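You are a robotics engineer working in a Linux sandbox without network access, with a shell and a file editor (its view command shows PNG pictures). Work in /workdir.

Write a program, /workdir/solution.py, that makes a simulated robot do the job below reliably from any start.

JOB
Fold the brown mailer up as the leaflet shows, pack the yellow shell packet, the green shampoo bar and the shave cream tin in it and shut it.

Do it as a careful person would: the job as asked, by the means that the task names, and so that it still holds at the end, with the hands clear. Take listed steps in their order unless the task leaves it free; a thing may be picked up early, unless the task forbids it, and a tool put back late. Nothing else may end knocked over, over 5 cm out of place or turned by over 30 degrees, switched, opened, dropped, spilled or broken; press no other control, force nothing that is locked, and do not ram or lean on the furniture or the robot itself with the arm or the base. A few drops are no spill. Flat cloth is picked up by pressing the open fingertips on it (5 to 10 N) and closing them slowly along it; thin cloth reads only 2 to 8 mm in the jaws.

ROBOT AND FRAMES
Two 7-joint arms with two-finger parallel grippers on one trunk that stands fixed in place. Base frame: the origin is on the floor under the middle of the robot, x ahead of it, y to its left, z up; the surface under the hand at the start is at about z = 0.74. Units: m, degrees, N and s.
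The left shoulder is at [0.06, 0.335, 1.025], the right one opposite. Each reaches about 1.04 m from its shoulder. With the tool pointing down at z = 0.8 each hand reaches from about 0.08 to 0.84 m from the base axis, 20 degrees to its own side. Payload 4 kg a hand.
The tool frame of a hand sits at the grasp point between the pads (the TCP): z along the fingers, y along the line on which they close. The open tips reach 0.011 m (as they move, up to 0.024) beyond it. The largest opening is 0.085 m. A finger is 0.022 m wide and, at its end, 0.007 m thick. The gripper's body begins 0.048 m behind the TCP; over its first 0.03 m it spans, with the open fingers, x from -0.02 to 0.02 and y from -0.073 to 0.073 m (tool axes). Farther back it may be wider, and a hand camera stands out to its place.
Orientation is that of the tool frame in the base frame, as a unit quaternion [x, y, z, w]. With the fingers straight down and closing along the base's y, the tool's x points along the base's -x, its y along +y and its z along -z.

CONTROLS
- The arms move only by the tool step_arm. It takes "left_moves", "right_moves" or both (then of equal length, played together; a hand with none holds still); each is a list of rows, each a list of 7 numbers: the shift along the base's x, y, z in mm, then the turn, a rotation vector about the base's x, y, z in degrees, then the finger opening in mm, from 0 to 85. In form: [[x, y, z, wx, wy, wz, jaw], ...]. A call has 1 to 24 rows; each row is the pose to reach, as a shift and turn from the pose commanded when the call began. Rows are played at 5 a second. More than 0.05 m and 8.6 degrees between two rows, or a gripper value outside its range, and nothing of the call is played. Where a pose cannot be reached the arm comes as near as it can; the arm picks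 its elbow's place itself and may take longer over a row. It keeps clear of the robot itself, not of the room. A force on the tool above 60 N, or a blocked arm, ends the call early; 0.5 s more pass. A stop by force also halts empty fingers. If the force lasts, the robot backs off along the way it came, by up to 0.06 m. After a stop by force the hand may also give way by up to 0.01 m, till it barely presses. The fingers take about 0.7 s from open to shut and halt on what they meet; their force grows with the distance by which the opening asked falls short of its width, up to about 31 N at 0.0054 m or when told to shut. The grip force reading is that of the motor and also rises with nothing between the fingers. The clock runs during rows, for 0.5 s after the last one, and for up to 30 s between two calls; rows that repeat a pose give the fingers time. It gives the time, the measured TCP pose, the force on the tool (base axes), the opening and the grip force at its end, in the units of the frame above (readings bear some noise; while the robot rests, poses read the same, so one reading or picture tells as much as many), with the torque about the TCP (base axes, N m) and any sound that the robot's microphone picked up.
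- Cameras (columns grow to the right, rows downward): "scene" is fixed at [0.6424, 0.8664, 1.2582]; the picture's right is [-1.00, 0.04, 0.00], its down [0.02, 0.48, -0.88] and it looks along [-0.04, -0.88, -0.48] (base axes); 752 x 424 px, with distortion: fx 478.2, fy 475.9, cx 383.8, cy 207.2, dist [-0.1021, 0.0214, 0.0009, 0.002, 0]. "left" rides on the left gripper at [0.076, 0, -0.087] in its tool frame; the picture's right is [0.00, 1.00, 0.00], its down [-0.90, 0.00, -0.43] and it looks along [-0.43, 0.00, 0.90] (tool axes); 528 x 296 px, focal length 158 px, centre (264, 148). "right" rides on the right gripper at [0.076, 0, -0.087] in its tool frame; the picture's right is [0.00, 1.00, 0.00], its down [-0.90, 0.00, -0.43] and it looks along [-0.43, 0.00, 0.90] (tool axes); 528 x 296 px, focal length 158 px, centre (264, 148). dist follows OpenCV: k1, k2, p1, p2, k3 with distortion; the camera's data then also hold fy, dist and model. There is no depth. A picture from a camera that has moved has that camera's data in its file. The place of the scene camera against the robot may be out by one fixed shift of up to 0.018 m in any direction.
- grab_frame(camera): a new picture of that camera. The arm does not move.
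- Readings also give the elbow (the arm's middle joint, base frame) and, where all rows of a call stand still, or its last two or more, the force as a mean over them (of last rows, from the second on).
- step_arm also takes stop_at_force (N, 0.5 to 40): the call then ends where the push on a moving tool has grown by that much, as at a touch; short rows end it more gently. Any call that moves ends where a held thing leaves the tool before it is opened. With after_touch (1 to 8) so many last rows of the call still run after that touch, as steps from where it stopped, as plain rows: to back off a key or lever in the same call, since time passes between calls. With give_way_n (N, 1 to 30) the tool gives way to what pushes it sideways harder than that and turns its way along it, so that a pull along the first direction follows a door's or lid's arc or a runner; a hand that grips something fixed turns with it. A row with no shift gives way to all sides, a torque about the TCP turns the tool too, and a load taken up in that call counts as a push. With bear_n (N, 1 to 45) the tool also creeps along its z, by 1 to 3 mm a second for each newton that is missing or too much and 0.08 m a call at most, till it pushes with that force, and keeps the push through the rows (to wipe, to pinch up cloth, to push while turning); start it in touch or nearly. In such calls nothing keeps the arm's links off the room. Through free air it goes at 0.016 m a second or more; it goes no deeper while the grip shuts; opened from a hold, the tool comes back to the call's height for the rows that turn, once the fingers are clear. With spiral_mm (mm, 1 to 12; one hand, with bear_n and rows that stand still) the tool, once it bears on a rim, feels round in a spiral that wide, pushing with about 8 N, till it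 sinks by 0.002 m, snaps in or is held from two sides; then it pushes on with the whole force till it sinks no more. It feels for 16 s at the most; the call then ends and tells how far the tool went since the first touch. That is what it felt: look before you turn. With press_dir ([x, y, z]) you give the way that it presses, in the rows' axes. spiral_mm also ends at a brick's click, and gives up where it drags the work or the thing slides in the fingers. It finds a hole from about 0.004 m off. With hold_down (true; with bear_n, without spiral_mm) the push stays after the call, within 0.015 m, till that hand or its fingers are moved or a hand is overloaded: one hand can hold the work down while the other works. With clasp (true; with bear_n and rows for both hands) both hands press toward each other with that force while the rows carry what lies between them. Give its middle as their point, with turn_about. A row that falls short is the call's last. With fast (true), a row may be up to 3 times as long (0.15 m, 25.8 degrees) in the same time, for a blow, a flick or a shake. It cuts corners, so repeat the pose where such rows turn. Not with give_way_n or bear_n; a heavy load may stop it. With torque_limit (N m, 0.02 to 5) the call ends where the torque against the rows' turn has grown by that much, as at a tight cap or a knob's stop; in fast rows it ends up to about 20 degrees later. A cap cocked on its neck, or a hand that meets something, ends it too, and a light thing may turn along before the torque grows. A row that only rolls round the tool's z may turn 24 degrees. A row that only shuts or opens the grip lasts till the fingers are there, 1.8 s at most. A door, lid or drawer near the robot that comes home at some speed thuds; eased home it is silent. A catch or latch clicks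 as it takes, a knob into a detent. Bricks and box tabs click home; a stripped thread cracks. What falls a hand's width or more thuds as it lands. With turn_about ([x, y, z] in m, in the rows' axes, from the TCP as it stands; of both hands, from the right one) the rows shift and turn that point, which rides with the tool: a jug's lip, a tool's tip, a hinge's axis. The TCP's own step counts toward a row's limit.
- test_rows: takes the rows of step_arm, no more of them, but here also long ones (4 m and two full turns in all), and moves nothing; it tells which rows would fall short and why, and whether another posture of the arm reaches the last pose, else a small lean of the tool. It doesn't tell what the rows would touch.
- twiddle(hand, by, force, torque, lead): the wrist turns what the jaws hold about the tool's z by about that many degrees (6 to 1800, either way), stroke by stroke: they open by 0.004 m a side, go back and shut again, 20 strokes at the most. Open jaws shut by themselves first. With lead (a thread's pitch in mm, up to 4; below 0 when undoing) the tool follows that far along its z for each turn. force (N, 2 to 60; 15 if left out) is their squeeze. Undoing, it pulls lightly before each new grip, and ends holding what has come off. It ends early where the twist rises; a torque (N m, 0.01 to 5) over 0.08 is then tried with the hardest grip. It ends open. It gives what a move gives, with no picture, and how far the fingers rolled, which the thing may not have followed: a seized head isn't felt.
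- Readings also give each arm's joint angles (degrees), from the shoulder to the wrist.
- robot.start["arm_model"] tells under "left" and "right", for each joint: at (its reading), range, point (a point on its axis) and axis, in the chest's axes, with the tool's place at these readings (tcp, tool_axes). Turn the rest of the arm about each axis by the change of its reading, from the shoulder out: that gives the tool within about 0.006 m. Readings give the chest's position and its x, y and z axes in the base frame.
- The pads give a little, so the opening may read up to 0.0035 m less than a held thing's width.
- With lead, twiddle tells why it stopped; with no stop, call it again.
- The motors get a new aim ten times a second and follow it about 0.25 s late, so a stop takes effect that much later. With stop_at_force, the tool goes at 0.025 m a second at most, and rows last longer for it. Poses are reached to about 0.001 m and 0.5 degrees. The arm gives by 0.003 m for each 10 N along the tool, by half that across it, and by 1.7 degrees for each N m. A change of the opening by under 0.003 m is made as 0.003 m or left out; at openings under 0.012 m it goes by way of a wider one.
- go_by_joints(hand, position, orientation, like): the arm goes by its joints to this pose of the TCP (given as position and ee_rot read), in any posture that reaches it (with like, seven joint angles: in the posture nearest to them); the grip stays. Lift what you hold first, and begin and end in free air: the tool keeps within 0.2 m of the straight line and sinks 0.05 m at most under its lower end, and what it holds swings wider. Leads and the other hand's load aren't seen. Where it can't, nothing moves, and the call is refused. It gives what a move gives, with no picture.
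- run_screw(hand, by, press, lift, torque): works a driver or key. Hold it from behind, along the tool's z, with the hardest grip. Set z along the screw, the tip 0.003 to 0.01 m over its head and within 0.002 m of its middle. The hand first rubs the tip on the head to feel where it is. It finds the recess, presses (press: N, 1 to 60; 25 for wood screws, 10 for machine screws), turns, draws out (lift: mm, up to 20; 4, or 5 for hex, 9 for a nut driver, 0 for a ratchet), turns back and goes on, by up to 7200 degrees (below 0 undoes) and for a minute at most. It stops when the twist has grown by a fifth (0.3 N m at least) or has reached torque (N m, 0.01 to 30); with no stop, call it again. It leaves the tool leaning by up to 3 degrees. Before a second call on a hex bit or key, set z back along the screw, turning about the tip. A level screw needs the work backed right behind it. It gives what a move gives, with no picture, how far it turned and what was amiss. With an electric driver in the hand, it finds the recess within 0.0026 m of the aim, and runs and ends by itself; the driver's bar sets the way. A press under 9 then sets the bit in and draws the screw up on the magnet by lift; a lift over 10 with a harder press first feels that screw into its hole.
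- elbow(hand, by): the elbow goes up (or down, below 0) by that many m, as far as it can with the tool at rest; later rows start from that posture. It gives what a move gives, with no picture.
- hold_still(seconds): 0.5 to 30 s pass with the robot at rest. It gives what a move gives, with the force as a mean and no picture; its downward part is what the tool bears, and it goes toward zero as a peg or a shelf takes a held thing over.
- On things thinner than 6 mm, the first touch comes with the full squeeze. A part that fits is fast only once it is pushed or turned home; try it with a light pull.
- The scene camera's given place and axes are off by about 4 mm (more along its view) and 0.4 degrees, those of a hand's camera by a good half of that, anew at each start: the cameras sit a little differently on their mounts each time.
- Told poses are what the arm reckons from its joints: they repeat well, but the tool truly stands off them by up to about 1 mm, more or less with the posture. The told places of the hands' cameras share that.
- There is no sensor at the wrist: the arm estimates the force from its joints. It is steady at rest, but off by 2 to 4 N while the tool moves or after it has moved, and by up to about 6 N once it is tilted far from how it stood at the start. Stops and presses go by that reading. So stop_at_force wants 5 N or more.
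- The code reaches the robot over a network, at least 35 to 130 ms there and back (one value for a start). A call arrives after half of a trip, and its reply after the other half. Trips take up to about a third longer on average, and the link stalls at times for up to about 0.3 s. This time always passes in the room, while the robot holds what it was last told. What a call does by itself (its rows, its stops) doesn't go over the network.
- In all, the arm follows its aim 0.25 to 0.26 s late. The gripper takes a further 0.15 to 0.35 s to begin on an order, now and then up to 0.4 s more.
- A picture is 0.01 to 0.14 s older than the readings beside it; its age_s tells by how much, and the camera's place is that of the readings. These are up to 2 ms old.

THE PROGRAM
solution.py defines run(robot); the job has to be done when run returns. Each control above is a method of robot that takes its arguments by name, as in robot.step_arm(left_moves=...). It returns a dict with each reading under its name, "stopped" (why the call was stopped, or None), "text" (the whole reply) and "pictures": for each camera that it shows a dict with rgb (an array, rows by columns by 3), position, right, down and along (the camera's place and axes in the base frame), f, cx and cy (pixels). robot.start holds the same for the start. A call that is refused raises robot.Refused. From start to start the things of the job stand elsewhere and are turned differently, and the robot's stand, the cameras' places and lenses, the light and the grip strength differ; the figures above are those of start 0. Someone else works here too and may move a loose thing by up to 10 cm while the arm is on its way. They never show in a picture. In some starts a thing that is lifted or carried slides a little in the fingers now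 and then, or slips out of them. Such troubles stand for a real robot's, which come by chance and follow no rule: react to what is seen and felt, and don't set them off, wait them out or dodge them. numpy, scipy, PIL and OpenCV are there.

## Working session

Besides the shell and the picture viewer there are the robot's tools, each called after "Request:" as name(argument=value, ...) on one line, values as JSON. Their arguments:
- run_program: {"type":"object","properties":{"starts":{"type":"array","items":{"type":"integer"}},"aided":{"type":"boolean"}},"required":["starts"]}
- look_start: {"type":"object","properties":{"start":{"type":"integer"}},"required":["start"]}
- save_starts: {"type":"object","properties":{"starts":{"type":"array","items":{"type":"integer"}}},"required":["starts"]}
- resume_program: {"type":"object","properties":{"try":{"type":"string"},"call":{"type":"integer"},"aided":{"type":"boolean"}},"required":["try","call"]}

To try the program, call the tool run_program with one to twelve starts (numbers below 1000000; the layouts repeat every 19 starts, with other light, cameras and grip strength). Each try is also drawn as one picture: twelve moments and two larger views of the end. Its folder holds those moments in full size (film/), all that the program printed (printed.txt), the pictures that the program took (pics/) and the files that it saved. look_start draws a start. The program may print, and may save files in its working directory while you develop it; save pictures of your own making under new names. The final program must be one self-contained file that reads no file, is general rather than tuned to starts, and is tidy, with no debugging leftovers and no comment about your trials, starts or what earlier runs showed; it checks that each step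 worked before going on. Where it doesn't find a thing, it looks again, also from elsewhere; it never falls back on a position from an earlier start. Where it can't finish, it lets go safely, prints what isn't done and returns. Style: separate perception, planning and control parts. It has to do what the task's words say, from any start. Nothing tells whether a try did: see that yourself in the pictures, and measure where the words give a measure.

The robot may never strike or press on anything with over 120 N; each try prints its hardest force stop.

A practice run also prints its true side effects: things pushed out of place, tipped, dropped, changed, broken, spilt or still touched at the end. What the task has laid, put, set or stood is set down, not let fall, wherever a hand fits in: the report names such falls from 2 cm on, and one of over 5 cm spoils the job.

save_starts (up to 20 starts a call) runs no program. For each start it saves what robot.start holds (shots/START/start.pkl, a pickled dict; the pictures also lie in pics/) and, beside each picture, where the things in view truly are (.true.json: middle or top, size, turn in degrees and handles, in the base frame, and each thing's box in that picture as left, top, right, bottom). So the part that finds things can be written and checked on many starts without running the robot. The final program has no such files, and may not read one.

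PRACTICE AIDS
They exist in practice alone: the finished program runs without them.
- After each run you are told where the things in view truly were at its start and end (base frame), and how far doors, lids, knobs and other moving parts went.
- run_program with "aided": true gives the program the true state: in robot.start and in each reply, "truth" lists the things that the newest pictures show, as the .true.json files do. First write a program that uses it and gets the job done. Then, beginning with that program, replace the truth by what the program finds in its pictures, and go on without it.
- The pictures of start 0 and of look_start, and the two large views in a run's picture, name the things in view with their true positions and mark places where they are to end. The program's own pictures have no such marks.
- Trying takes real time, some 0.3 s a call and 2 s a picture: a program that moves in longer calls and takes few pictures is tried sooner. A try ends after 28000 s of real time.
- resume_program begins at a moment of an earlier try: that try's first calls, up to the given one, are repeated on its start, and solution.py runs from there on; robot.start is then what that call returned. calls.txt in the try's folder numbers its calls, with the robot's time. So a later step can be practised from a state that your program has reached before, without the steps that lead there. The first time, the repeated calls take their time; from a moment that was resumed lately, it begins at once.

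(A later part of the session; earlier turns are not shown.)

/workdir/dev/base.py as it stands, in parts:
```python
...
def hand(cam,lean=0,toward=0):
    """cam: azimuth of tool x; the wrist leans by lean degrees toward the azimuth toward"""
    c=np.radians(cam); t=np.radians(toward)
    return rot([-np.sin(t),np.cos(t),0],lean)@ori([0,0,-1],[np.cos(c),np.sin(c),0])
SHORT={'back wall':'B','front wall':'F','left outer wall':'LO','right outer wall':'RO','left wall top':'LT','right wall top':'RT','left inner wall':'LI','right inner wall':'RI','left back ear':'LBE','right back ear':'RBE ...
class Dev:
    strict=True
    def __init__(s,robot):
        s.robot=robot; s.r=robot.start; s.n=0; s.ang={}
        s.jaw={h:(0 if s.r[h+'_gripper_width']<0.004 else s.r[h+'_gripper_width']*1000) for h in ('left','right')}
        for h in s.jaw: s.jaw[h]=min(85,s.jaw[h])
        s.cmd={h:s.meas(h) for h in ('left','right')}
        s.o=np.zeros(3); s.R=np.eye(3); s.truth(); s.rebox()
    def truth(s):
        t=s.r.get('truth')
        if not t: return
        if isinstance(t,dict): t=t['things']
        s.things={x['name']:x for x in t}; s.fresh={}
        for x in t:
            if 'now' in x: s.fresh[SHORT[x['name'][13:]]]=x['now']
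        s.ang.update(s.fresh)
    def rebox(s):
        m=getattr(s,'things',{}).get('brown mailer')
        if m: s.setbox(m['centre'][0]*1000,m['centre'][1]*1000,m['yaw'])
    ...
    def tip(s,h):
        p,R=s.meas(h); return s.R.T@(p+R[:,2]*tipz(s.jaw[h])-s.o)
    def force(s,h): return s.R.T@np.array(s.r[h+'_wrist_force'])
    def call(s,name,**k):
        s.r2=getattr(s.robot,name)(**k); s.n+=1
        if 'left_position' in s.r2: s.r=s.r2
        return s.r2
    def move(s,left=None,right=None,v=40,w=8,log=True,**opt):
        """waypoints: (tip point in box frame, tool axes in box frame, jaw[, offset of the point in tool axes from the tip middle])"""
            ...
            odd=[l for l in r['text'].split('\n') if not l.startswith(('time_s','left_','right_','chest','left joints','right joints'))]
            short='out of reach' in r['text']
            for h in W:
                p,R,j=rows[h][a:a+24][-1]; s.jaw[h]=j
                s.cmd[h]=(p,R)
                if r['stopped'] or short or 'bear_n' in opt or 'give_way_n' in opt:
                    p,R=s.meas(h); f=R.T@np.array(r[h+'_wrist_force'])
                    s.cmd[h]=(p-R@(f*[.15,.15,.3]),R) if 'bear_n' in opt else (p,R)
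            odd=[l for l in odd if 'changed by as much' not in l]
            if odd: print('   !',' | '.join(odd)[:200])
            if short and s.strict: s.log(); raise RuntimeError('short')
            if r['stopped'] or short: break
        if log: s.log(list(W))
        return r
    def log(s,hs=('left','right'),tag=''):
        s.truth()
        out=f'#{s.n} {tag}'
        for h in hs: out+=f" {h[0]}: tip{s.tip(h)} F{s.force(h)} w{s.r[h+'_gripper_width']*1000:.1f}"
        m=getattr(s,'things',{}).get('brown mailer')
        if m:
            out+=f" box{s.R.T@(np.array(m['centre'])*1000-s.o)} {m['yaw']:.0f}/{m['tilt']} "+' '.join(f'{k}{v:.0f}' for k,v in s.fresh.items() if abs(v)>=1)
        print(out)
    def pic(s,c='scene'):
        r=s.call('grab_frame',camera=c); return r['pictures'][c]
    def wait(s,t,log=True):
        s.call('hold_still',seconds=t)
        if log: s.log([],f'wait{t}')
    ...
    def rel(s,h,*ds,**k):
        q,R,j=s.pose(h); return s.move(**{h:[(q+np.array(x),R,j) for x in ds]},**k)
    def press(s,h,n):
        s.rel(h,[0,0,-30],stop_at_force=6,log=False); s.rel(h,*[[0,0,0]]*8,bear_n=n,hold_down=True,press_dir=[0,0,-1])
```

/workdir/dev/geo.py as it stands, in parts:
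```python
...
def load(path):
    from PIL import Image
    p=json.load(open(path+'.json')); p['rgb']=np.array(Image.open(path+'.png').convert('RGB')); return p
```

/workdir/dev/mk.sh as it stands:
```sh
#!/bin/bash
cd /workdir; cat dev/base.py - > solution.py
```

Request:
resume_program(try="007_start0", call=13, aided=true)

```text
start 0: the program ran to its end; ended at 44 s after 12 calls; force stops 0; side effects: kit box is still touched; picture: runs/015_start0/film.png
truly, at the start (base frame, m): brown mailer middle [0.491, 0.156, 0.741], turned -88.0 degrees; yellow shell packet middle [0.552, -0.39, 0.756], turned 145.0 degrees; brown mailer inside top [0.495, 0.156, 0.743], turned -88.0 degrees; green shampoo bar middle [0.599, -0.325, 0.756], turned 145.0 degrees; shave cream tin middle [0.645, -0.26, 0.756], turned 145.0 degrees; brown goods board middle [0.599, -0.325, 0.744], turned 145.0 degrees; brown mailer back wall middle [0.585, 0.159, 0.741], turned to -0.0 degrees (shut 90.0, open 0.0); brown mailer front wall middle [0.396, 0.152, 0.741], turned to 0.0 degrees (shut 90.0, open 0.0); brown mailer left outer wall middle [0.485, 0.289, 0.741], turned to -0.0 degrees (shut 90.0, open 0.0); brown mailer left back ear middle [0.579, 0.28, 0.741], turned to 0.0 degrees (shut 90.0, open 0.0); brown mailer right outer wall middle [0.496, 0.022, 0.741], turned to -0.0 degrees (shut 90.0, open 0.0); brown mailer right back ear middle [0.588, 0.038, 0.741], turned to 0.0 degrees (shut 90.0, open 0.0); brown mailer lid middle [0.678, 0.163, 0.741], turned to -0.0 degrees (shut 90.0, open 0.0); brown mailer left front ear middle [0.393, 0.273, 0.741], turned to -0.0 degrees (shut 90.0, open 0.0); brown mailer left wall top middle [0.484, 0.328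, 0.741], turned to 0.0 degrees (shut 90.0, open 0.0); brown mailer right front ear middle [0.402, 0.031, 0.741], turned to -0.0 degrees (shut 90.0, open 0.0)
truly, at the end (base frame, m): brown mailer middle [0.492, 0.157, 0.741], turned -88.0 degrees; yellow shell packet middle [0.552, -0.39, 0.756], turned 145.0 degrees; brown mailer inside top [0.496, 0.157, 0.743], turned -88.0 degrees; green shampoo bar middle [0.599, -0.325, 0.756], turned 145.0 degrees; shave cream tin middle [0.645, -0.26, 0.756], turned 145.0 degrees; brown mailer right outer wall middle [0.497, 0.023, 0.742], turned to 0.0 degrees (shut 90.0, open 0.0); brown mailer right wall top middle [0.498, -0.016, 0.742], turned to -0.0 degrees (shut 90.0, open 0.0); brown mailer right back ear middle [0.59, 0.039, 0.742], turned to 0.0 degrees (shut 90.0, open 0.0); brown mailer right front ear middle [0.403, 0.032, 0.742], turned to 0.0 degrees (shut 90.0, open 0.0); brown mailer back wall middle [0.587, 0.16, 0.741], turned to 0.0 degrees (shut 90.0, open 0.0); brown mailer front wall middle [0.398, 0.153, 0.742], turned to 0.0 degrees (shut 90.0, open 0.0); brown mailer left inner wall middle [0.484, 0.367, 0.747], turned to -1.5 degrees (shut 90.0, open 0.0); brown mailer right inner wall middle [0.5, -0.054, 0.742], turned to -0.0 degrees (shut 90.0, open 0.0); brown mailer left wall top middle [0.486, 0.329, 0.742], turned to 8.6 degrees (shut 90.0, open 0.0); brown mailer left outer wall middle [0.487, 0.291, 0.741], turned to -0.0 degrees (shut 90.0, open 0.0); brown mailer right lid wing middle [0.684, 0.05, 0.742], turned to 0.0 degrees (shut 90.0, open 0.0)
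truly, parts that move: brown mailer back wall turns from 90 (shut) to 0 (open) degrees: -0 at the start, -0 to -0 on the way, 0 at the end; brown mailer front wall turns from 90 (shut) to 0 (open) degrees: 0 at the start, 0 to 0 on the way, 0 at the end; brown mailer left outer wall turns from 90 (shut) to 0 (open) degrees: -0 at the start, -0 to 4.6 on the way, -0 at the end; brown mailer left back ear turns from 90 (shut) to 0 (open) degrees: 0 at the start, 0 to 0 on the way, 0 at the end; brown mailer right outer wall turns from 90 (shut) to 0 (open) degrees: -0 at the start, -0 to -0 on the way, 0 at the end; brown mailer right back ear turns from 90 (shut) to 0 (open) degrees: 0 at the start, 0 to 0 on the way, 0 at the end; brown mailer lid turns from 90 (shut) to 0 (open) degrees: -0 at the start, -0 to -0 on the way, -0 at the end; brown mailer left front ear turns from 90 (shut) to 0 (open) degrees: -0 at the start, -0 to -0 on the way, 0 at the end
#1  l: tip[-254.2   -0.6   19.1] F[-6.8 -1.6 -1.7] w0.0 box[0. 0. 1.] -88/0 LI4 LT5 LO3
#2  l: tip[-250.8   -0.5   29.4] F[-7.6 -1.6 -1.3] w0.0 box[0. 0. 1.] -88/0 LI10 LT11 LO1
#3  l: tip[-247.    -0.7   39.8] F[-6.6 -0.8 -1.2] w0.0 box[0. 0. 1.] -88/0 LI13 LT13 LO3
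#4  l: tip[-240.9   -0.5   49.9] F[-4.3 -0.9 -0.1] w0.0 box[0. 0. 1.] -88/0 LI15 LT20 LO3
#5  l: tip[-233.7   -0.6   60. ] F[-2.9 -0.8 -0.6] w0.0 box[0. 0. 1.] -88/0 LI15 LT27 LO5
#6  l: tip[-223.9   -0.6   68.8] F[-0.9 -0.8 -2.4] w0.0 box[0. 0. 1.] -88/0 LI-2 LT9
#7  l: tip[-213.6   -0.6   79.2] F[ 0.  -1.5 -1.2] w0.0 box[0. 0. 1.] -88/0 LI-2 LT9
#8  l: tip[-201.5   -0.5   88.8] F[ 0.2 -1.3 -1.1] w0.0 box[0. 0. 1.] -88/0 LI-2 LT9
#10  l: tip[-272.    -1.    89.2] F[ 0.1 -0.2 -1.7] w0.0 box[0. 0. 1.] -88/0 LI-2 LT9
#11 wait3 box[0. 0. 1.] -88/0 LI-2 LT9
```

```bash
cd /workdir
dev/mk.sh <<'EOF'
def run(robot):
    d=Dev(robot); d.rebox()
    d.move(left=[([-80,-160,20],hand(180),0)],log=False)
    d.rel('right',*[[0,4*i,0] for i in range(1,7)],bear_n=10,press_dir=[0,0,-1])
    d.rel('right',*[[0,0,0]]*8,bear_n=30,hold_down=True,press_dir=[0,0,-1])
    d.rebox(); x0=-70
    for HL,w in ((hand(90),11),(hand(180),7)):
        d.move(left=[([x0,-160,10],HL,0),([x0,-134-w,3],HL,0)],log=False)
        d.rel('left',[0,0,-6],stop_at_force=5)
        d.rel('left',[0,0,0.5])
        d.rel('left',*[[0,0,0]]*12,bear_n=10,press_dir=[0,1,0])
        for i in range(5): d.rel('left',[0,0.15*i,1.5],v=0.5)
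        d.pic('left')
        d.rel('left',[0,-15,0])
EOF
```

```text
(no output)
```

Request:
resume_program(try="011_start0", call=9, aided=true)

```text
start 0: the program ran to its end; ended at 60 s after 25 calls; force stops 0; side effects: kit box is still touched; picture: runs/016_start0/film.png
truly, at the start (base frame, m): brown mailer middle [0.491, 0.156, 0.741], turned -88.0 degrees; yellow shell packet middle [0.552, -0.39, 0.756], turned 145.0 degrees; brown mailer inside top [0.495, 0.156, 0.743], turned -88.0 degrees; green shampoo bar middle [0.599, -0.325, 0.756], turned 145.0 degrees; shave cream tin middle [0.645, -0.26, 0.756], turned 145.0 degrees; brown goods board middle [0.599, -0.325, 0.744], turned 145.0 degrees; brown mailer back wall middle [0.585, 0.159, 0.741], turned to -0.0 degrees (shut 90.0, open 0.0); brown mailer front wall middle [0.396, 0.152, 0.741], turned to 0.0 degrees (shut 90.0, open 0.0); brown mailer left outer wall middle [0.485, 0.289, 0.741], turned to -0.0 degrees (shut 90.0, open 0.0); brown mailer left back ear middle [0.579, 0.28, 0.741], turned to 0.0 degrees (shut 90.0, open 0.0); brown mailer right outer wall middle [0.496, 0.022, 0.741], turned to -0.0 degrees (shut 90.0, open 0.0); brown mailer right back ear middle [0.588, 0.038, 0.741], turned to 0.0 degrees (shut 90.0, open 0.0); brown mailer lid middle [0.678, 0.163, 0.741], turned to -0.0 degrees (shut 90.0, open 0.0); brown mailer left front ear middle [0.393, 0.273, 0.741], turned to -0.0 degrees (shut 90.0, open 0.0); brown mailer left wall top middle [0.484, 0.328, 0.741], turned to 0.0 degrees (shut 90.0, open 0.0); brown mailer right front ear middle [0.402, 0.031, 0.741], turned to -0.0 degrees (shut 90.0, open 0.0)
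truly, at the end (base frame, m): brown mailer middle [0.522, 0.163, 0.741], turned -90.0 degrees; yellow shell packet middle [0.552, -0.39, 0.756], turned 145.0 degrees; brown mailer inside top [0.526, 0.163, 0.743], turned -90.0 degrees; green shampoo bar middle [0.599, -0.325, 0.756], turned 145.0 degrees; shave cream tin middle [0.645, -0.26, 0.756], turned 145.0 degrees; brown mailer back wall middle [0.617, 0.164, 0.741], turned to 0.0 degrees (shut 90.0, open 0.0); brown mailer front wall middle [0.428, 0.163, 0.742], turned to 0.5 degrees (shut 90.0, open 0.0); brown mailer left front ear middle [0.428, 0.284, 0.742], turned to 0.0 degrees (shut 90.0, open 0.0); brown mailer right outer wall middle [0.523, 0.029, 0.742], turned to 0.0 degrees (shut 90.0, open 0.0); brown mailer right back ear middle [0.616, 0.042, 0.742], turned to 0.0 degrees (shut 90.0, open 0.0); brown mailer right wall top middle [0.523, -0.01, 0.742], turned to -0.0 degrees (shut 90.0, open 0.0); brown mailer right front ear middle [0.43, 0.041, 0.742], turned to 0.0 degrees (shut 90.0, open 0.0); brown mailer lid middle [0.709, 0.164, 0.742], turned to -0.0 degrees (shut 90.0, open 0.0); brown mailer right inner wall middle [0.523, -0.048, 0.742], turned to -0.0 degrees (shut 90.0, open 0.0); brown mailer right lid wing middle [0.71, 0.051, 0.742], turned to 0.0 degrees (shut 90.0, open 0.0); brown mailer left outer wall middle [0.521, 0.297, 0.742], turned to 0.0 degrees (shut 90.0, open 0.0)
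truly, parts that move: brown mailer back wall turns from 90 (shut) to 0 (open) degrees: -0 at the start, -0 to -0 on the way, 0 at the end; brown mailer front wall turns from 90 (shut) to 0 (open) degrees: 0 at the start, 0 to 5 on the way, 0.5 at the end; brown mailer left outer wall turns from 90 (shut) to 0 (open) degrees: -0 at the start, -0 to -0 on the way, 0 at the end; brown mailer left back ear turns from 90 (shut) to 0 (open) degrees: 0 at the start, 0 to 0 on the way, 0 at the end; brown mailer right outer wall turns from 90 (shut) to 0 (open) degrees: -0 at the start, -0 to -0 on the way, 0 at the end; brown mailer right back ear turns from 90 (shut) to 0 (open) degrees: 0 at the start, 0 to 0 on the way, 0 at the end; brown mailer lid turns from 90 (shut) to 0 (open) degrees: -0 at the start, -0 to -0 on the way, -0 at the end; brown mailer left front ear turns from 90 (shut) to 0 (open) degrees: -0 at the start, -0 to -0 on the way, 0 at the end
#2  r: tip[48.7 57.4  2.5] F[-2.  -5.1  9.9] w85.8 box[-2.3 21.1  1. ] -87/0 
#3  r: tip[46.8 57.9  1.7] F[  2.2 -10.4  29.8] w86.6 box[-2.3 21.1  1. ] -87/0 
#5  l: tip[ -69.6 -145.5   -0. ] F[ 0.5 -0.5 -0.8] w0.0 box[0. 0. 1.] -87/0 
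#6  l: tip[ -69.3 -144.8   -0. ] F[ 0.1 -0.6 -1.6] w0.0 box[0. 0. 1.] -87/0 
#7  l: tip[ -71.1 -131.8   -0.2] F[-2.3 -8.  -0.5] w0.0 box[-1.6  7.1  1. ] -89/0 
#8  l: tip[ -71.1 -131.7   -0. ] F[-2.5 -7.5 -2.6] w0.0 box[-1.6  7.1  1. ] -89/0 
#9  l: tip[ -71.2 -131.4    2.6] F[-2.5 -6.9 -3.3] w0.0 box[-1.6  7.1  1. ] -89/0 F2
#10  l: tip[ -71.2 -131.2    3.5] F[-2.5 -6.1 -3.4] w0.0 box[-1.6  7.1  1. ] -89/0 F3
#11  l: tip[ -71.2 -131.2    4.5] F[-1.9 -6.  -3.4] w0.0 box[-1.6  7.1  1. ] -89/0 F4
#12  l: tip[ -71.3 -130.5    6. ] F[-2.  -7.  -4.1] w0.0 box[-2.6  7.1  1. ] -89/0 F5
#14  l: tip[ -70.5 -141.5    6.7] F[ 0.1 -1.1 -0.8] w0.0 box[-2.6  7.1  1. ] -89/0 
#16  l: tip[ -69.4 -138.8    0.3] F[ 0.4 -1.6 -2. ] w0.0 box[-2.6  7.1  1. ] -89/0 
#17  l: tip[ -69.5 -138.7    0.4] F[ 0.2 -1.7 -1.8] w0.0 box[-2.6  7.1  1. ] -89/0 
#18  l: tip[ -70.2 -124.2   -0.1] F[-1.7 -9.7  0.7] w0.0 box[-2.6  8.1  1. ] -89/0 
#19  l: tip[ -70.7 -123.5    0.1] F[-2.3 -8.1 -1.3] w0.0 box[-2.6  8.1  1. ] -90/0 
#20  l: tip[ -71.  -123.3    2.1] F[-1.4 -7.6 -1.6] w0.0 box[-2.5  9.1  1. ] -90/0 F2
#21  l: tip[ -70.9 -122.9    3. ] F[-2.9 -7.6 -2. ] w0.0 box[-2.5  9.1  1. ] -90/0 F2
#22  l: tip[ -70.9 -122.9    4.4] F[-3.5 -7.6 -2.9] w0.0 box[-2.5  9.1  1. ] -90/0 F4
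#23  l: tip[ -71.  -122.4    6.1] F[-2.4 -8.4 -2.8] w0.0 box[-2.5  9.1  1. ] -90/0 F5
#25  l: tip[ -69.5 -130.8    7.4] F[ 0.1 -0.8 -0.2] w0.0 box[-2.5  9.1  1. ] -90/0
```

```bash
cd /workdir
dev/mk.sh <<'EOF'
def run(robot):
    d=Dev(robot); d.rebox()
    HL=hand(90)
    q=d.tip('left'); x0=q[0]; print(q); d.log(['right'])
    def at(a,r=70,dz=0):
        a=np.radians(a); return np.array([x0,-59-r*np.cos(a)-11-1.5*np.sin(a),1.5+r*np.sin(a)-1.5*np.cos(a)+dz])
    for a0,a1,st in ((5,10,.5),(10,20,1),(20,30,1),(30,45,2),(45,60,2)):
        d.rel('left',*[at(a)-at(a0) for a in np.arange(a0,a1+.01,st)])
        if d.ang['F']<8: return
    d.move(left=[(at(60,90),HL,0)]); d.wait(1); d.wait(5)
    for top in (90,110,130,150):
        a0=max(10,d.ang['F']-15)
        d.move(left=[(at(a0,100),HL,0)]+[(at(a,60),HL,0) for a in np.linspace(a0,top,12)])
        if top==110: d.wait(5)
        d.move(left=[(at(a,60),HL,0) for a in np.linspace(top,top-60,6)]); d.wait(3)
EOF
```

```text
(no output)
```

Request:
resume_program(try="016_start0", call=21, aided=true)

```text
start 0: the program ran to its end; ended at 46 s after 1 calls; force stops 0; side effects: kit box is still touched; picture: runs/017_start0/film.png
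truly, at the start (base frame, m): brown mailer middle [0.491, 0.156, 0.741], turned -88.0 degrees; yellow shell packet middle [0.552, -0.39, 0.756], turned 145.0 degrees; brown mailer inside top [0.495, 0.156, 0.743], turned -88.0 degrees; green shampoo bar middle [0.599, -0.325, 0.756], turned 145.0 degrees; shave cream tin middle [0.645, -0.26, 0.756], turned 145.0 degrees; brown goods board middle [0.599, -0.325, 0.744], turned 145.0 degrees; brown mailer back wall middle [0.585, 0.159, 0.741], turned to -0.0 degrees (shut 90.0, open 0.0); brown mailer front wall middle [0.396, 0.152, 0.741], turned to 0.0 degrees (shut 90.0, open 0.0); brown mailer left outer wall middle [0.485, 0.289, 0.741], turned to -0.0 degrees (shut 90.0, open 0.0); brown mailer left back ear middle [0.579, 0.28, 0.741], turned to 0.0 degrees (shut 90.0, open 0.0); brown mailer right outer wall middle [0.496, 0.022, 0.741], turned to -0.0 degrees (shut 90.0, open 0.0); brown mailer right back ear middle [0.588, 0.038, 0.741], turned to 0.0 degrees (shut 90.0, open 0.0); brown mailer lid middle [0.678, 0.163, 0.741], turned to -0.0 degrees (shut 90.0, open 0.0); brown mailer left front ear middle [0.393, 0.273, 0.741], turned to -0.0 degrees (shut 90.0, open 0.0); brown mailer left wall top middle [0.484, 0.328, 0.741], turned to 0.0 degrees (shut 90.0, open 0.0); brown mailer right front ear middle [0.402, 0.031, 0.741], turned to -0.0 degrees (shut 90.0, open 0.0)
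truly, at the end (base frame, m): brown mailer middle [0.52, 0.163, 0.741], turned -89.0 degrees; yellow shell packet middle [0.552, -0.39, 0.756], turned 145.0 degrees; brown mailer inside top [0.524, 0.163, 0.743], turned -89.0 degrees; green shampoo bar middle [0.599, -0.325, 0.756], turned 145.0 degrees; shave cream tin middle [0.645, -0.26, 0.756], turned 145.0 degrees; brown mailer back wall middle [0.615, 0.164, 0.741], turned to 0.0 degrees (shut 90.0, open 0.0); brown mailer left front ear middle [0.426, 0.283, 0.742], turned to 0.0 degrees (shut 90.0, open 0.0); brown mailer front wall middle [0.426, 0.161, 0.742], turned to 0.1 degrees (shut 90.0, open 0.0); brown mailer right outer wall middle [0.522, 0.029, 0.742], turned to 0.0 degrees (shut 90.0, open 0.0); brown mailer right back ear middle [0.615, 0.043, 0.742], turned to 0.0 degrees (shut 90.0, open 0.0); brown mailer right wall top middle [0.523, -0.01, 0.742], turned to -0.0 degrees (shut 90.0, open 0.0); brown mailer right front ear middle [0.429, 0.04, 0.742], turned to 0.0 degrees (shut 90.0, open 0.0); brown mailer left outer wall middle [0.519, 0.297, 0.742], turned to 0.0 degrees (shut 90.0, open 0.0); brown mailer lid middle [0.708, 0.165, 0.742], turned to -0.0 degrees (shut 90.0, open 0.0); brown mailer right lid wing middle [0.709, 0.052, 0.742], turned to 0.0 degrees (shut 90.0, open 0.0); brown mailer right inner wall middle [0.523, -0.048, 0.742], turned to -0.0 degrees (shut 90.0, open 0.0)
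truly, parts that move: brown mailer back wall turns from 90 (shut) to 0 (open) degrees: -0 at the start, -0 to -0 on the way, 0 at the end; brown mailer front wall turns from 90 (shut) to 0 (open) degrees: 0 at the start, 0 to 4.6 on the way, 0.1 at the end; brown mailer left outer wall turns from 90 (shut) to 0 (open) degrees: -0 at the start, -0 to -0 on the way, 0 at the end; brown mailer left back ear turns from 90 (shut) to 0 (open) degrees: 0 at the start, 0 to 0 on the way, 0 at the end; brown mailer right outer wall turns from 90 (shut) to 0 (open) degrees: -0 at the start, -0 to -0 on the way, 0 at the end; brown mailer right back ear turns from 90 (shut) to 0 (open) degrees: 0 at the start, 0 to 0 on the way, 0 at the end; brown mailer lid turns from 90 (shut) to 0 (open) degrees: -0 at the start, -0 to -0 on the way, -0 at the end; brown mailer left front ear turns from 90 (shut) to 0 (open) degrees: -0 at the start, -0 to -0 on the way, 0 at the end
[ -63.7 -140.1    6.1]
#0  r: tip[51.8 36.3  1.3] F[ 1.3 -4.1 28.8] w87.3 box[0. 0. 1.] -89/0 F5
#1  l: tip[ -62.6 -134.1   13.5] F[-0.2 -1.3 -2.2] w0.0 box[0. 0. 1.] -89/0
```

```bash
cd /workdir
cat > dev/kin.py <<'EOF'
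import numpy as np, pickle
from scipy.spatial.transform import Rotation as Rot
class Arm:
    def __init__(s,m,chest=(0,0,1.0249)):
        s.at=np.array(m['at']); s.rng=np.array(m['range']); s.P=(np.array(m['point'])+chest)*1000
        s.A=np.array(m['axis']); s.A/=np.linalg.norm(s.A,axis=1)[:,None]
        s.t=(np.array(m['tcp'])+chest)*1000; s.R=Rot.from_matrix(np.array(m['tool_axes']).T).as_matrix()
    def fk(s,q):
        R=np.eye(3); t=np.zeros(3); P=[];A=[]
        for i in range(7):
            P.append(R@s.P[i]+t); A.append(R@s.A[i])
            a=s.A[i]; th=np.radians(q[i]-s.at[i]); K=np.array([[0,-a[2],a[1]],[a[2],0,-a[0]],[-a[1],a[0],0]])
            r=np.eye(3)+np.sin(th)*K+(1-np.cos(th))*K@K
            t=t+R@(s.P[i]-r@s.P[i]); R=R@r
        return R@s.t+t,R@s.R,np.array(P),np.array(A)
    def ik(s,q,p,R,n=30,pull=0.0):
        q=np.array(q,float); lo=s.rng[:,0]+2; hi=s.rng[:,1]-2
        for it in range(n):
            t,M,P,A=s.fk(q)
            e=np.r_[(p-t)/300,Rot.from_matrix(R@M.T).as_rotvec()]
            if np.linalg.norm(e)<3e-4 and it>2: break
            J=np.vstack([np.cross(A,t-P).T/300,A.T]); w=np.ones(7)
            for k in range(3):
                Jw=J*w; Ji=Jw.T@np.linalg.inv(Jw@Jw.T+1e-4*np.eye(6)); dq=Ji@e
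                if it<3:
                    g=np.clip((lo+25-q)/25,0,1)-np.clip((q-hi+25)/25,0,1)
                    dq=dq+(np.diag(w)-Ji@Jw)@g*0.03
                dq=np.degrees(dq); bad=((q+dq<lo)|(q+dq>hi))&(w>0)&((q<=lo+.01)|(q>=hi-.01))
                if not bad.any(): break
                w[bad]=0
            q=np.clip(q+dq*min(1,12/max(1e-9,abs(dq).max())),lo,hi)
        t,M,P,A=s.fk(q)
        return q,np.linalg.norm(p-t),Rot.from_matrix(R@M.T).magnitude()*57.3
def arms(start=0):
    d=pickle.load(open(f'/workdir/shots/{start}/start.pkl','rb'))
    return {h:Arm(d['arm_model'][h]) for h in ('left','right')}
if __name__=='__main__':
    A=arms(); np.set_printoptions(precision=1,suppress=True)
    for h in A:
        print(h,A[h].fk(np.zeros(7))[2],A[h].fk(np.zeros(7))[3],A[h].fk(np.zeros(7))[:2])
    print(A['left'].fk([-24.1, 76.9, -98.9, 104.4, 77.6, 93.2, 105.9])[0])
    for i in range(19):
        d=pickle.load(open(f'/workdir/shots/{i}/start.pkl','rb'))
        print(i,d['left_position'],d['left_ee_rot'],d['left_joint angles'],d['right_position'],d['right_joint angles'],d['chest position'][2])
EOF
python3 dev/kin.py | cut -c1-230
```

```text
left [[  60.   330.   896.5]
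 [  60.   335.4 1024.9]
 [  60.   341.7 1235.3]
 [  60.   335.3 1445.6]
 [  59.9  328.9 1654.1]
 [  59.9  328.8 1760. ]
 [  59.9  328.6 1927.5]] [[ 0.  0. -1.]
 [-0.  1.  0.]
 [-0.  0.  1.]
 [-0.  1.  0.]
 [-0. -0.  1.]
 [-0.  1.  0.]
 [-0. -0.  1.]] (array([  59.9,  328.6, 2069.5]), array([[-1.,  0., -0.],
       [-0., -1., -0.],
       [-0., -0.,  1.]]))
right [[  60.  -330.   896.5]
 [  60.  -335.3 1024.9]
 [  60.  -341.8 1235.3]
 [  60.1 -335.4 1445.7]
 [  60.1 -329.  1654.1]
 [  60.1 -328.9 1760. ]
 [  60.1 -328.7 1927.5]] [[ 0.  0.  1.]
 [-0.  1.  0.]
 [ 0.  0. -1.]
 [ 0.  1.  0.]
 [-0. -0. -1.]
 [-0.  1. -0.]
 [-0. -0. -1.]] (array([  60.1, -328.6, 2069.5]), array([[-1.,  0.,  0.],
       [-0., -1.,  0.],
       [ 0.,  0.,  1.]]))
[484.3 190.2 851.7]
0 [0.5175, 0.1658, 0.9866] [-0.001, 1.0, 0.0, 0.0] [-5.2, 32.9, -41.9, 81.5, 22.2, 74.0, 141.8] [0.5454, -0.3089, 0.9874] [-30.7, 39.6, -60.9, 81.2, 34.7, 79.1, 149.2] 1.0249
1 [0.4248, 0.1768, 1.0742] [0.0, 1.0, 0.0, 0.001] [-5.5, 15.0, -36.9, 87.0, 9.1, 80.9, 148.1] [0.477, -0.2596, 1.0048] [-26.9, 26.9, -54.3, 91.6, 22.5, 73.3, 148.9] 1.0248
2 [0.3752, 0.0355, 1.0493] [-0.003, 1.0, -0.002, 0.002] [24.9, 19.0, -25.2, 84.9, 8.2, 77.7, 129.0] [0.5189, -0.4585, 1.0621] [17.3, 29.3, 56.5, 75.8, -24.1, 87.2, -143.2] 1.025
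3 [0.3751, 0.0218, 1.0409] [0.001, 1.0, -0.001, -0.001] [41.4, 18.9, -3.9, 84.5, 1.2, 76.7, 134.8] [0.5009, -0.3649, 1.0] [34.8, 28.5, 61.0, 91.4, -25.6, 75.3, -150.2] 1.025
4 [0.474, 0.2659, 1.0544] [-0.001, 1.0, 0.001, 0.0] [-29.9, 25.1, -58.5, 85.5, 21.5, 81.5, 150.5] [0.4899, -0.2361, 1.0087] [-25.3, 31.6, -60.6, 87.9, 28.0, 76.9, 141.9] 1.0247
5 [0.4931, 0.2277, 1.0101] [-0.001, 1.0, -0.001, 0.0] [-9.7, 24.1, -33.8, 87.1, 13.7, 72.9, 154.1] [0.4916, -0.2318, 1.005] [-24.8, 32.4, -61.1, 87.8, 28.9, 76.8, 140.8] 1.0248
6 [0.5084, 0.1922, 1.0483] [0.0, 1.0, 0.0, 0.0] [-7.2, 27.3, -39.6, 76.9, 17.2, 81.8, 148.3] [0.4651, -0.2817, 1.0463] [-41.0, 36.1, -82.8, 88.5, 35.8, 87.0, 137.7] 1.0248
7 [0.4403, 0.1326, 1.073] [0.0, 1.0, 0.0, 0.0] [9.1, 18.2, -25.6, 81.6, 7.8, 82.0, 145.2] [0.5131, -0.1779, 0.9942] [-9.1, 32.5, -45.9, 82.4, 23.5, 75.0, 141.9] 1.0248
8 [0.4711, 0.2704, 1.0344] [0.0, 1.0, 0.0, 0.0] [-31.4, 25.8, -59.4, 88.9, 22.5, 78.2, 149.9] [0.5139, -0.1774, 1.0436] [-8.5, 30.4, -46.3, 75.6, 21.6, 82.8, 143.7] 1.0246
9 [0.4883, 0.3439, 1.0795] [0.0, 1.0, 0.0, 0.001] [39.2, 22.7, 62.2, 82.7, -20.0, 86.4, -157.7] [0.5213, -0.1528, 1.0366] [-2.2, 31.3, -40.3, 73.4, 19.7, 82.1, 143.5] 1.025
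10 [0.4542, 0.2989, 1.0407] [-0.001, 1.0, 0.0, 0.001] [-45.5, 38.4, -88.1, 91.4, 38.4, 87.7, 136.0] [0.4493, -0.0938, 1.059] [17.2, 21.8, -20.9, 78.6, 7.6, 81.1, 142.1] 1.0248
11 [0.5106, 0.1846, 1.0225] [-0.001, 1.0, 0.0, 0.0] [-5.8, 28.6, -38.5, 79.6, 17.7, 77.9, 147.0] [0.4817, -0.2522, 0.9896] [-27.7, 30.6, -59.0, 92.3, 27.2, 72.7, 143.9] 1.0249
12 [0.4415, 0.128, 1.0423] [0.001, 1.0, 0.0, 0.0] [6.7, 20.2, -30.1, 85.4, 10.2, 77.2, 142.6] [0.5572, -0.2876, 0.9728] [-27.8, 43.1, -62.6, 80.0, 38.1, 79.5, 145.0] 1.0248
13 [0.4878, 0.2406, 1.0728] [-0.001, 1.0, 0.0, 0.0] [-18.5, 23.5, -46.4, 79.4, 16.9, 84.2, 152.7] [0.5258, -0.1386, 0.9954] [-0.7, 34.2, -40.2, 76.9, 21.8, 76.5, 140.4] 1.0248
14 [0.5142, 0.1761, 1.0205] [-0.001, 1.0, 0.0, 0.0] [-2.5, 28.6, -34.7, 78.7, 16.2, 77.6, 147.7] [0.4395, -0.3203, 1.0652] [-51.4, 35.6, -90.8, 90.5, 35.6, 90.0, 140.4] 1.0247
15 [0.4599, 0.2898, 1.0582] [0.0, 1.0, -0.001, 0.001] [-39.8, 26.3, -69.0, 87.9, 24.6, 82.7, 149.6] [0.503, -0.206, 1.0503] [-13.9, 28.0, -48.2, 78.4, 20.7, 82.5, 146.5] 1.0249
16 [0.5237, 0.1429, 1.0353] [0.001, 1.0, 0.0, -0.001] [6.1, 29.6, -27.2, 72.3, 13.2, 81.2, 147.8] [0.4928, -0.37, 0.9899] [41.1, 35.9, 77.3, 94.1, -35.6, 79.2, -139.0] 1.0247
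17 [0.4728, 0.2673, 1.0774] [0.0, 1.0, 0.001, 0.0] [-29.5, 23.6, -57.7, 82.2, 20.0, 85.0, 152.3] [0.5102, -0.1867, 1.0411] [-11.2, 30.4, -48.8, 77.2, 22.6, 82.3, 143.5] 1.0248
18 [0.5473, 0.3524, 0.9795] [0.0, 1.0, 0.0, 0.0] [-38.0, 44.0, -68.4, 81.6, 40.8, 81.4, 149.5] [0.5196, -0.1591, 0.9845] [-4.2, 33.5, -41.6, 80.9, 22.4, 74.0, 141.2] 1.0246
```

```bash
cd /workdir; cat > dev/shape.py <<'EOF'
import numpy as np, cv2
from scipy.spatial.transform import Rotation as Rot
from scipy.spatial import ConvexHull
X,Y,Z=np.eye(3)
def rot(ax,deg): return Rot.from_rotvec(np.asarray(ax,float)/np.linalg.norm(ax)*deg,degrees=True).as_matrix()
def tipz(jaw):
    y=37.0-(85.4-jaw)/2
    return np.sqrt(57.5**2-y*y)-44.0+11.0
def boxv(x0,x1,y0,y1,z0,z1): return np.array([[x,y,z] for x in(x0,x1) for y in(y0,y1) for z in(z0,z1)],float)
def link(a,b,r,hx):
    t=np.arange(8)*np.pi/4
    return np.array([[x,c[0]+r*np.cos(u),c[1]+r*np.sin(u)] for c in (a,b) for u in t for x in(-hx,hx)])
def cyl(r,z0,z1): return np.array([[r*np.cos(u),r*np.sin(u),z] for u in np.arange(12)*np.pi/6 for z in(z0,z1)])
class Poly:
    def __init__(s,name,V):
        s.name=name; h=ConvexHull(V); s.V=V[h.vertices]; s.eq=np.unique(np.round(h.equations,5),axis=0)
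        s.faces=[]; pts=[]
        for e in s.eq:
            f=s.V[abs(s.V@e[:3]+e[3])<.02]
            if len(f)<3: continue
            c=f.mean(0); u=f[0]-c; u/=np.linalg.norm(u); v=np.cross(e[:3],u)
            f=f[np.argsort(np.arctan2((f-c)@v,(f-c)@u))]; s.faces.append(f)
            for a,b in zip(f,np.roll(f,1,0)):
                n=int(np.linalg.norm(a-b)/3)+1; pts.append(a+(b-a)*np.arange(n)[:,None]/n)
        s.pts=np.unique(np.round(np.vstack(pts),1),axis=0); s.c=s.V.mean(0); s.r=np.linalg.norm(s.V-s.c,axis=1).max()
    def sd(s,P): return (P@s.eq[:,:3].T+s.eq[:,3]).max(1)
_H={}
def hand_parts(jaw):
    jaw=round(jaw)
    if jaw in _H: return _H[jaw]
    t=tipz(jaw); h=jaw/2; P=[]
    ang=np.arctan2(t-11+44,37-(85.4-jaw)/2)-np.arctan2(44,37)
    de=(30.6+31.5*np.cos(ang)+4.1*np.sin(ang),-83.5+31.5*np.sin(ang)-4.1*np.cos(ang))
    for sg,n in ((1,'+'),(-1,'-')):
        m=np.array([1,sg,1])
        P+= [Poly('pad'+n,boxv(-11,11,h,h+7,t-37.5,t)*m),Poly('back'+n,boxv(-11,11,h+7,h+14.5,t-42,t-6.5)*m),
             Poly('foll'+n,link((h+7.5,t-44.5),(h+25.5,t-51),6.5,13.5)*m),Poly('spring'+n,link((13.2,-77.5),(h+7.5,t-44.5),6.5,19.5)*m),
             Poly('coup'+n,link((h+25.5,t-51),de,6.5,11)*m),Poly('drv'+n,link((30.6,-83.5),de,6.5,6)*m)]
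    P+=[Poly('palm',np.vstack([boxv(-15,15,-16,16,-64,-63),boxv(-17,17,-43,43,-92,-88),cyl(37.5,-105,-104)])),Poly('wrist',cyl(39,-250,-104)),
        Poly('wrist2',cyl(46,-355,-250)),Poly('camera',np.array([[x,y,z] for x,z in((100,-111),(90,-87),(66,-97),(77,-122)) for y in(-13,13)],float)),
        Poly('stalk',np.array([[x,y,z] for x,z in((36,-125),(36,-135),(72,-108),(72,-116)) for y in(-8,8)],float)),
        Poly('vision',boxv(35,80,-46,46,-168,-142)),Poly('backbox',boxv(-57,-33,-19,19,-127,-86))]
    _H[jaw]=P; return P
T=3.0
def rect(x0,x1,y0,y1): return [(x0,y0),(x1,y0),(x1,y1),(x0,y1)]
def mir(p,sx,sy): return [(x*sx,y*sy) for x,y in p]
EAR=[(95,61.5),(146,61.5),(150,65),(150,112),(125,126),(95,127.5)]
WING=[(87,131),(100,134),(120,145),(135,160),(150,180),(150,216),(87,238)]
PANELS={'base':(None,None,None,rect(-98.3,98.3,-59,59)),
 'F':('base',(0,-59),(-1,0,0),rect(-95,95,-130,-59)),'B':('base',(0,59),(1,0,0),rect(-95,95,59,130)),
 'LID':('B',(0,130),(1,0,0),rect(-87,87,130,244.6)),
 'T':('LID',(0,244.6),(1,0,0),[(-83,244.6),(83,244.6),(83,290),(77,304),(64,309),(-64,309),(-77,304),(-83,290)])}
for n,sx in(('L',-1),('R',1)):
    ax=(0,-sx,0)
    PANELS[n+'FE']=('F',(95*sx,0),ax,mir(EAR,sx,-1)); PANELS[n+'BE']=('B',(95*sx,0),ax,mir(EAR,sx,1))
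    PANELS[n+'O']=('base',(98.3*sx,0),ax,mir(rect(98.3,169.2,-60,60),sx,1))
    PANELS[n+'T']=(n+'O',(169.2*sx,0),ax,mir(rect(169.2,176.2,-56,56),sx,1))
    PANELS[n+'I']=(n+'T',(176.2*sx,0),ax,mir([(176.2,-55.5),(245.5,-53),(245.5,53),(176.2,55.5)],sx,1))
    PANELS[n+'W']=('LID',(87*sx,0),ax,mir(WING,sx,1))
PP={k:Poly(k,np.array([[x,y,z] for x,y in v[3] for z in(0,T)],float)) for k,v in PANELS.items()}
def frames(ang):
    F={}
    for k,(par,pv,ax,_) in PANELS.items():
        if par is None: F[k]=(np.eye(3),np.zeros(3)); continue
        R,t=F[par]; r=rot(ax,ang.get(k,0)); p=np.array([*pv,T/2]); F[k]=(R@r,t+R@(p-r@p))
    return F
def box_bodies(ang): return [(PP[k],R,t) for k,(R,t) in frames(ang).items()]
def hand_bodies(p,R,jaw): return [(P,R,p) for P in hand_parts(jaw)]
def dist(a,b,far=15):
    (A,Ra,ta),(B,Rb,tb)=a,b
    if np.linalg.norm(Ra@A.c+ta-Rb@B.c-tb)>A.r+B.r+far: return 1e3
    R=Rb.T@Ra; t=Rb.T@(ta-tb)
    V=A.V@R.T+t
    if (V@B.eq[:,:3].T+B.eq[:,3]).min(0).max()>far: return 1e3
    return min(B.sd(A.pts@R.T+t).min(),A.sd((B.pts-t)@R).min())
def near(As,Bs,lim=3):
    out=[]
    for a in As:
        for b in Bs:
            d=dist(a,b,lim+1)
            if d<lim: out.append((round(float(d),1),a[0].name,b[0].name))
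    return sorted(out)
def low(As): return min((round(float((P.V@R.T+t)[:,2].min()),1),P.name) for P,R,t in As)
def render(groups,az=-70,el=25,c=(0,20,90),s=1.0,size=(520,420)):
    a,e=np.radians([az,el]); v=np.array([np.cos(a)*np.cos(e),np.sin(a)*np.cos(e),np.sin(e)]); r=np.array([-np.sin(a),np.cos(a),0]); u=np.cross(v,r)
    W,H=size; im=np.full((H,W,3),235,np.uint8); zb=np.full((H,W),-1e9); gx,gy=np.meshgrid(np.arange(W),np.arange(H))
    for bodies,col in groups:
        for P,R,t in bodies:
            for f in P.faces:
                f=f@R.T+t-c; n=np.cross(f[1]-f[0],f[2]-f[0]); n/=np.linalg.norm(n)+1e-9
                if n@v<=1e-3: continue
                q=np.c_[W/2+s*f@r,H/2-s*f@u]; m=np.zeros((H,W),np.uint8); qi=np.round(q).astype(np.int32)
                cv2.fillConvexPoly(m,qi,1); cv2.polylines(m,[qi],True,2)
                k=np.linalg.lstsq(np.c_[q,np.ones(len(q))],f@v,rcond=None)[0]; i=m>0
                z=np.clip(k[0]*gx[i]+k[1]*gy[i]+k[2],(f@v).min(),(f@v).max()); ok=z>zb[i]-.3
                ys,xs=gy[i][ok],gx[i][ok]; zb[ys,xs]=z[ok]
                im[ys,xs]=(np.array(col)*(0.6+0.4*abs(n@np.array([.3,-.5,.81]))))*np.where(m[ys,xs]==2,.55,1)[:,None]
    return im
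EOF
cat > dev/mock.py <<'EOF'
import sys,pickle,json,numpy as np,importlib.util
sys.path.insert(0,'/workdir/dev')
from kin import *; import shape as S
class Mock:
    class Refused(Exception): pass
    def __init__(s,start=0,q=None,things=None):
        d=pickle.load(open(f'/workdir/shots/{start}/start.pkl','rb')); s.A=arms(start); s.d=d
        s.q=q or {h:np.array(d[h+'_joint angles']) for h in s.A}; s.cmd={h:s.A[h].fk(s.q[h])[:2] for h in s.A}; s.jaw={h:85 for h in s.A}
        s.things=things or [x for x in json.load(open(f'/workdir/shots/{start}/pics/000_scene.true.json'))['things'] if 'now' not in x]
        s.t=0; s.n=0; s.start=dict(d,**s.reply()); s.start['pictures']=d['pictures']
    def reply(s,text='',stopped=None):
        r={'stopped':stopped,'text':'time_s: 0'+text,'time_s':s.t,'truth':s.things,'pictures':{}}
        for h in s.A:
            p,R=s.cmd[h]; r.update({h+'_position':list(p/1000),h+'_ee_rot':list(Rot.from_matrix(R).as_quat()),h+'_wrist_force':[0,0,0],h+'_mean force':[0,0,0],h+'_gripper_width':s.jaw[h]/1000,h+'_finger_force':0,h+'_joint angles':list(np.round(s.q[h]))})
        return r
    def bodies(s,h): return S.hand_bodies(*s.cmd[h],s.jaw[h])
    def step_arm(s,left_moves=None,right_moves=None,**o):
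        s.n+=1; M={h:np.array(m,float) for h,m in(('left',left_moves),('right',right_moves)) if m is not None}; c0=dict(s.cmd); warn={}
        for i in range(len(next(iter(M.values())))):
            s.t+=.2
            for h,m in M.items():
                p=c0[h][0]+m[i,:3]; R=Rot.from_rotvec(m[i,3:6],degrees=True).as_matrix()@c0[h][1]
                lo=S.low(S.hand_bodies(p,R,m[i,6]))
                if 'stop_at_force' in o and lo[0]<742 and p[2]<s.cmd[h][0][2]-.5:
                    p[2]+=742-lo[0]; s.cmd[h]=(p,R); return s.reply(stopped='changed by as much')
                s.q[h],e,a=s.A[h].ik(s.q[h],p,R); s.cmd[h]=(p,R); s.jaw[h]=m[i,6]
                if e>2 or a>1: warn[h+' reach']=f'{h} reach row {i} {e:.0f}mm {a:.0f}deg q={np.round(s.q[h])}'
                if lo[0]<738 or (lo[0]<748 and lo[1][:3] not in('pad','bac')): warn[h+' low']=f'{h} low {lo} row {i}'
                el=s.A[h].fk(s.q[h])[2][3]
                if el[2]<900: warn[h+' elbow']=f'{h} elbow {np.round(el)}'
            n=S.near(s.bodies('left'),s.bodies('right'),10)
            if n and n[0][0]<warn.get('d',(99,))[0]: warn['d']=n[0]+(i,)
        s.t+=.5
        if warn: print('   MOCK',s.n,*warn.values())
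        return s.reply()
    def go_by_joints(s,hand,position,orientation,like=None):
        s.n+=1; p=np.array(position)*1000; R=Rot.from_quat(orientation).as_matrix()
        s.q[hand],e,a=s.A[hand].ik(like if like is not None else s.q[hand],p,R,200); s.cmd[hand]=(p,R); s.t+=4
        if e>2: print('   MOCK gbj short',e)
        return s.reply()
    def hold_still(s,seconds): s.n+=1; s.t+=seconds; return s.reply()
    def grab_frame(s,camera): s.n+=1; return {'pictures':{camera:s.d['pictures'][camera]},'stopped':None,'text':''}
if __name__=='__main__':
    sp=importlib.util.spec_from_file_location('sol','/workdir/solution.py'); m=importlib.util.module_from_spec(sp); sp.loader.exec_module(m)
    m.MOCK=True; r=Mock(int(sys.argv[1]) if len(sys.argv)>1 else 0); m.run(r); print('time',r.t,{h:np.round(r.q[h]) for h in r.q})
EOF
python3 - <<'EOF'
s=open('dev/base.py').read()
s=s.replace("class Dev:","MOCK=False\nclass Dev:")
s=s.replace("        s.truth()\n        out","        s.truth()\n        if MOCK: return\n        out")
s+='''    def joints(s,h,q,R,like):
        R=s.R@R; p=s.o+s.R@np.asarray(q,float)-R@(Z*tipz(s.jaw[h]))
        s.call('go_by_joints',hand=h,position=[float(x) for x in p/1000],orientation=[float(x) for x in Rot.from_matrix(R).as_quat()],like=like)
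        s.cmd[h]=(p,R); s.log([h]); print(s.r[h+'_joint angles'])
'''
open('dev/base.py','w').write(s)
EOF
dev/mk.sh <<'EOF'
def run(robot):
    d=Dev(robot)
    d.joints('left',[-100,0,230],hand(90),[0,30,-30,85,20,70,-30])
    d.joints('right',[300,0,230],hand(90),[0,30,-30,85,20,70,-30])
    d.move(left=([-50,25,15],hand(90),85),right=([200,-100,100],hand(90),0))
    d.press('left',12)
    d.rel('left',*[[0,-4*i,0] for i in range(1,11)],bear_n=12,press_dir=[0,0,-1])
    d.rel('left',*[[0,0,0]]*8,bear_n=20,hold_down=True,press_dir=[0,0,-1])
    d.rebox()
    if MOCK: d.o[0]-=40
    x0=70
    def at(a,r,lean):
        a=np.radians(a); 
        return ([x0,-59-r*np.cos(a)-1.5*np.sin(a),1.5+r*np.sin(a)-1.5*np.cos(a)],hand(100,lean,280),0,[11,0,0])
    H=hand(100,42,280)
    d.move(right=[([x0,-170,40],H,0),([x0,-160,0],H,0,[11,0,0]),([x0,-140,-12],H,0,[11,0,0]),([x0,-125,-12],H,0,[11,0,0])])
    for a in (0,5,10,15,20,30,40): d.move(right=[at(a,66,42)],v=3)
    d.move(right=[at(a,66,42) for a in (30,20,10,0)],v=5)
    for top in (60,90,110,130):
        a0=max(0,d.ang.get('F',0)-5)
        d.move(right=[at(a,64,max(20,42-a/4)) for a in np.linspace(a0,top,12)])
        if top==110: d.wait(5)
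        d.move(right=[at(a,64,max(20,42-a/4)) for a in np.linspace(top,top-55,8)]); d.wait(1)
    d.pic()
EOF
python3 dev/mock.py
```

```text
[np.float64(-12.0), np.float64(24.0), np.float64(-31.0), np.float64(93.0), np.float64(13.0), np.float64(67.0), np.float64(-24.0)]
[np.float64(3.0), np.float64(30.0), np.float64(-32.0), np.float64(84.0), np.float64(16.0), np.float64(71.0), np.float64(-34.0)]
   MOCK 8 right low (713.3, 'pad+') row 9
   MOCK 9 right low (725.3, 'pad+') row 3
   MOCK 10 right low (731.0, 'pad+') row 1
   MOCK 11 right low (736.8, 'pad+') row 1
   MOCK 16 right low (725.3, 'pad+') row 11
   MOCK 17 right low (731.8, 'pad+') row 1
   MOCK 18 right low (731.2, 'pad+') row 7
   MOCK 20 right low (735.0, 'pad+') row 1
   MOCK 23 right low (737.1, 'pad+') row 2
   MOCK 27 right low (725.3, 'pad+') row 1
time 58.900000000000134 {'left': array([  3.,  44., -20., 109.,  27.,  32., -43.]), 'right': array([ 60.,  36.,  -8., 110.,  52.,  30., -98.])}
```

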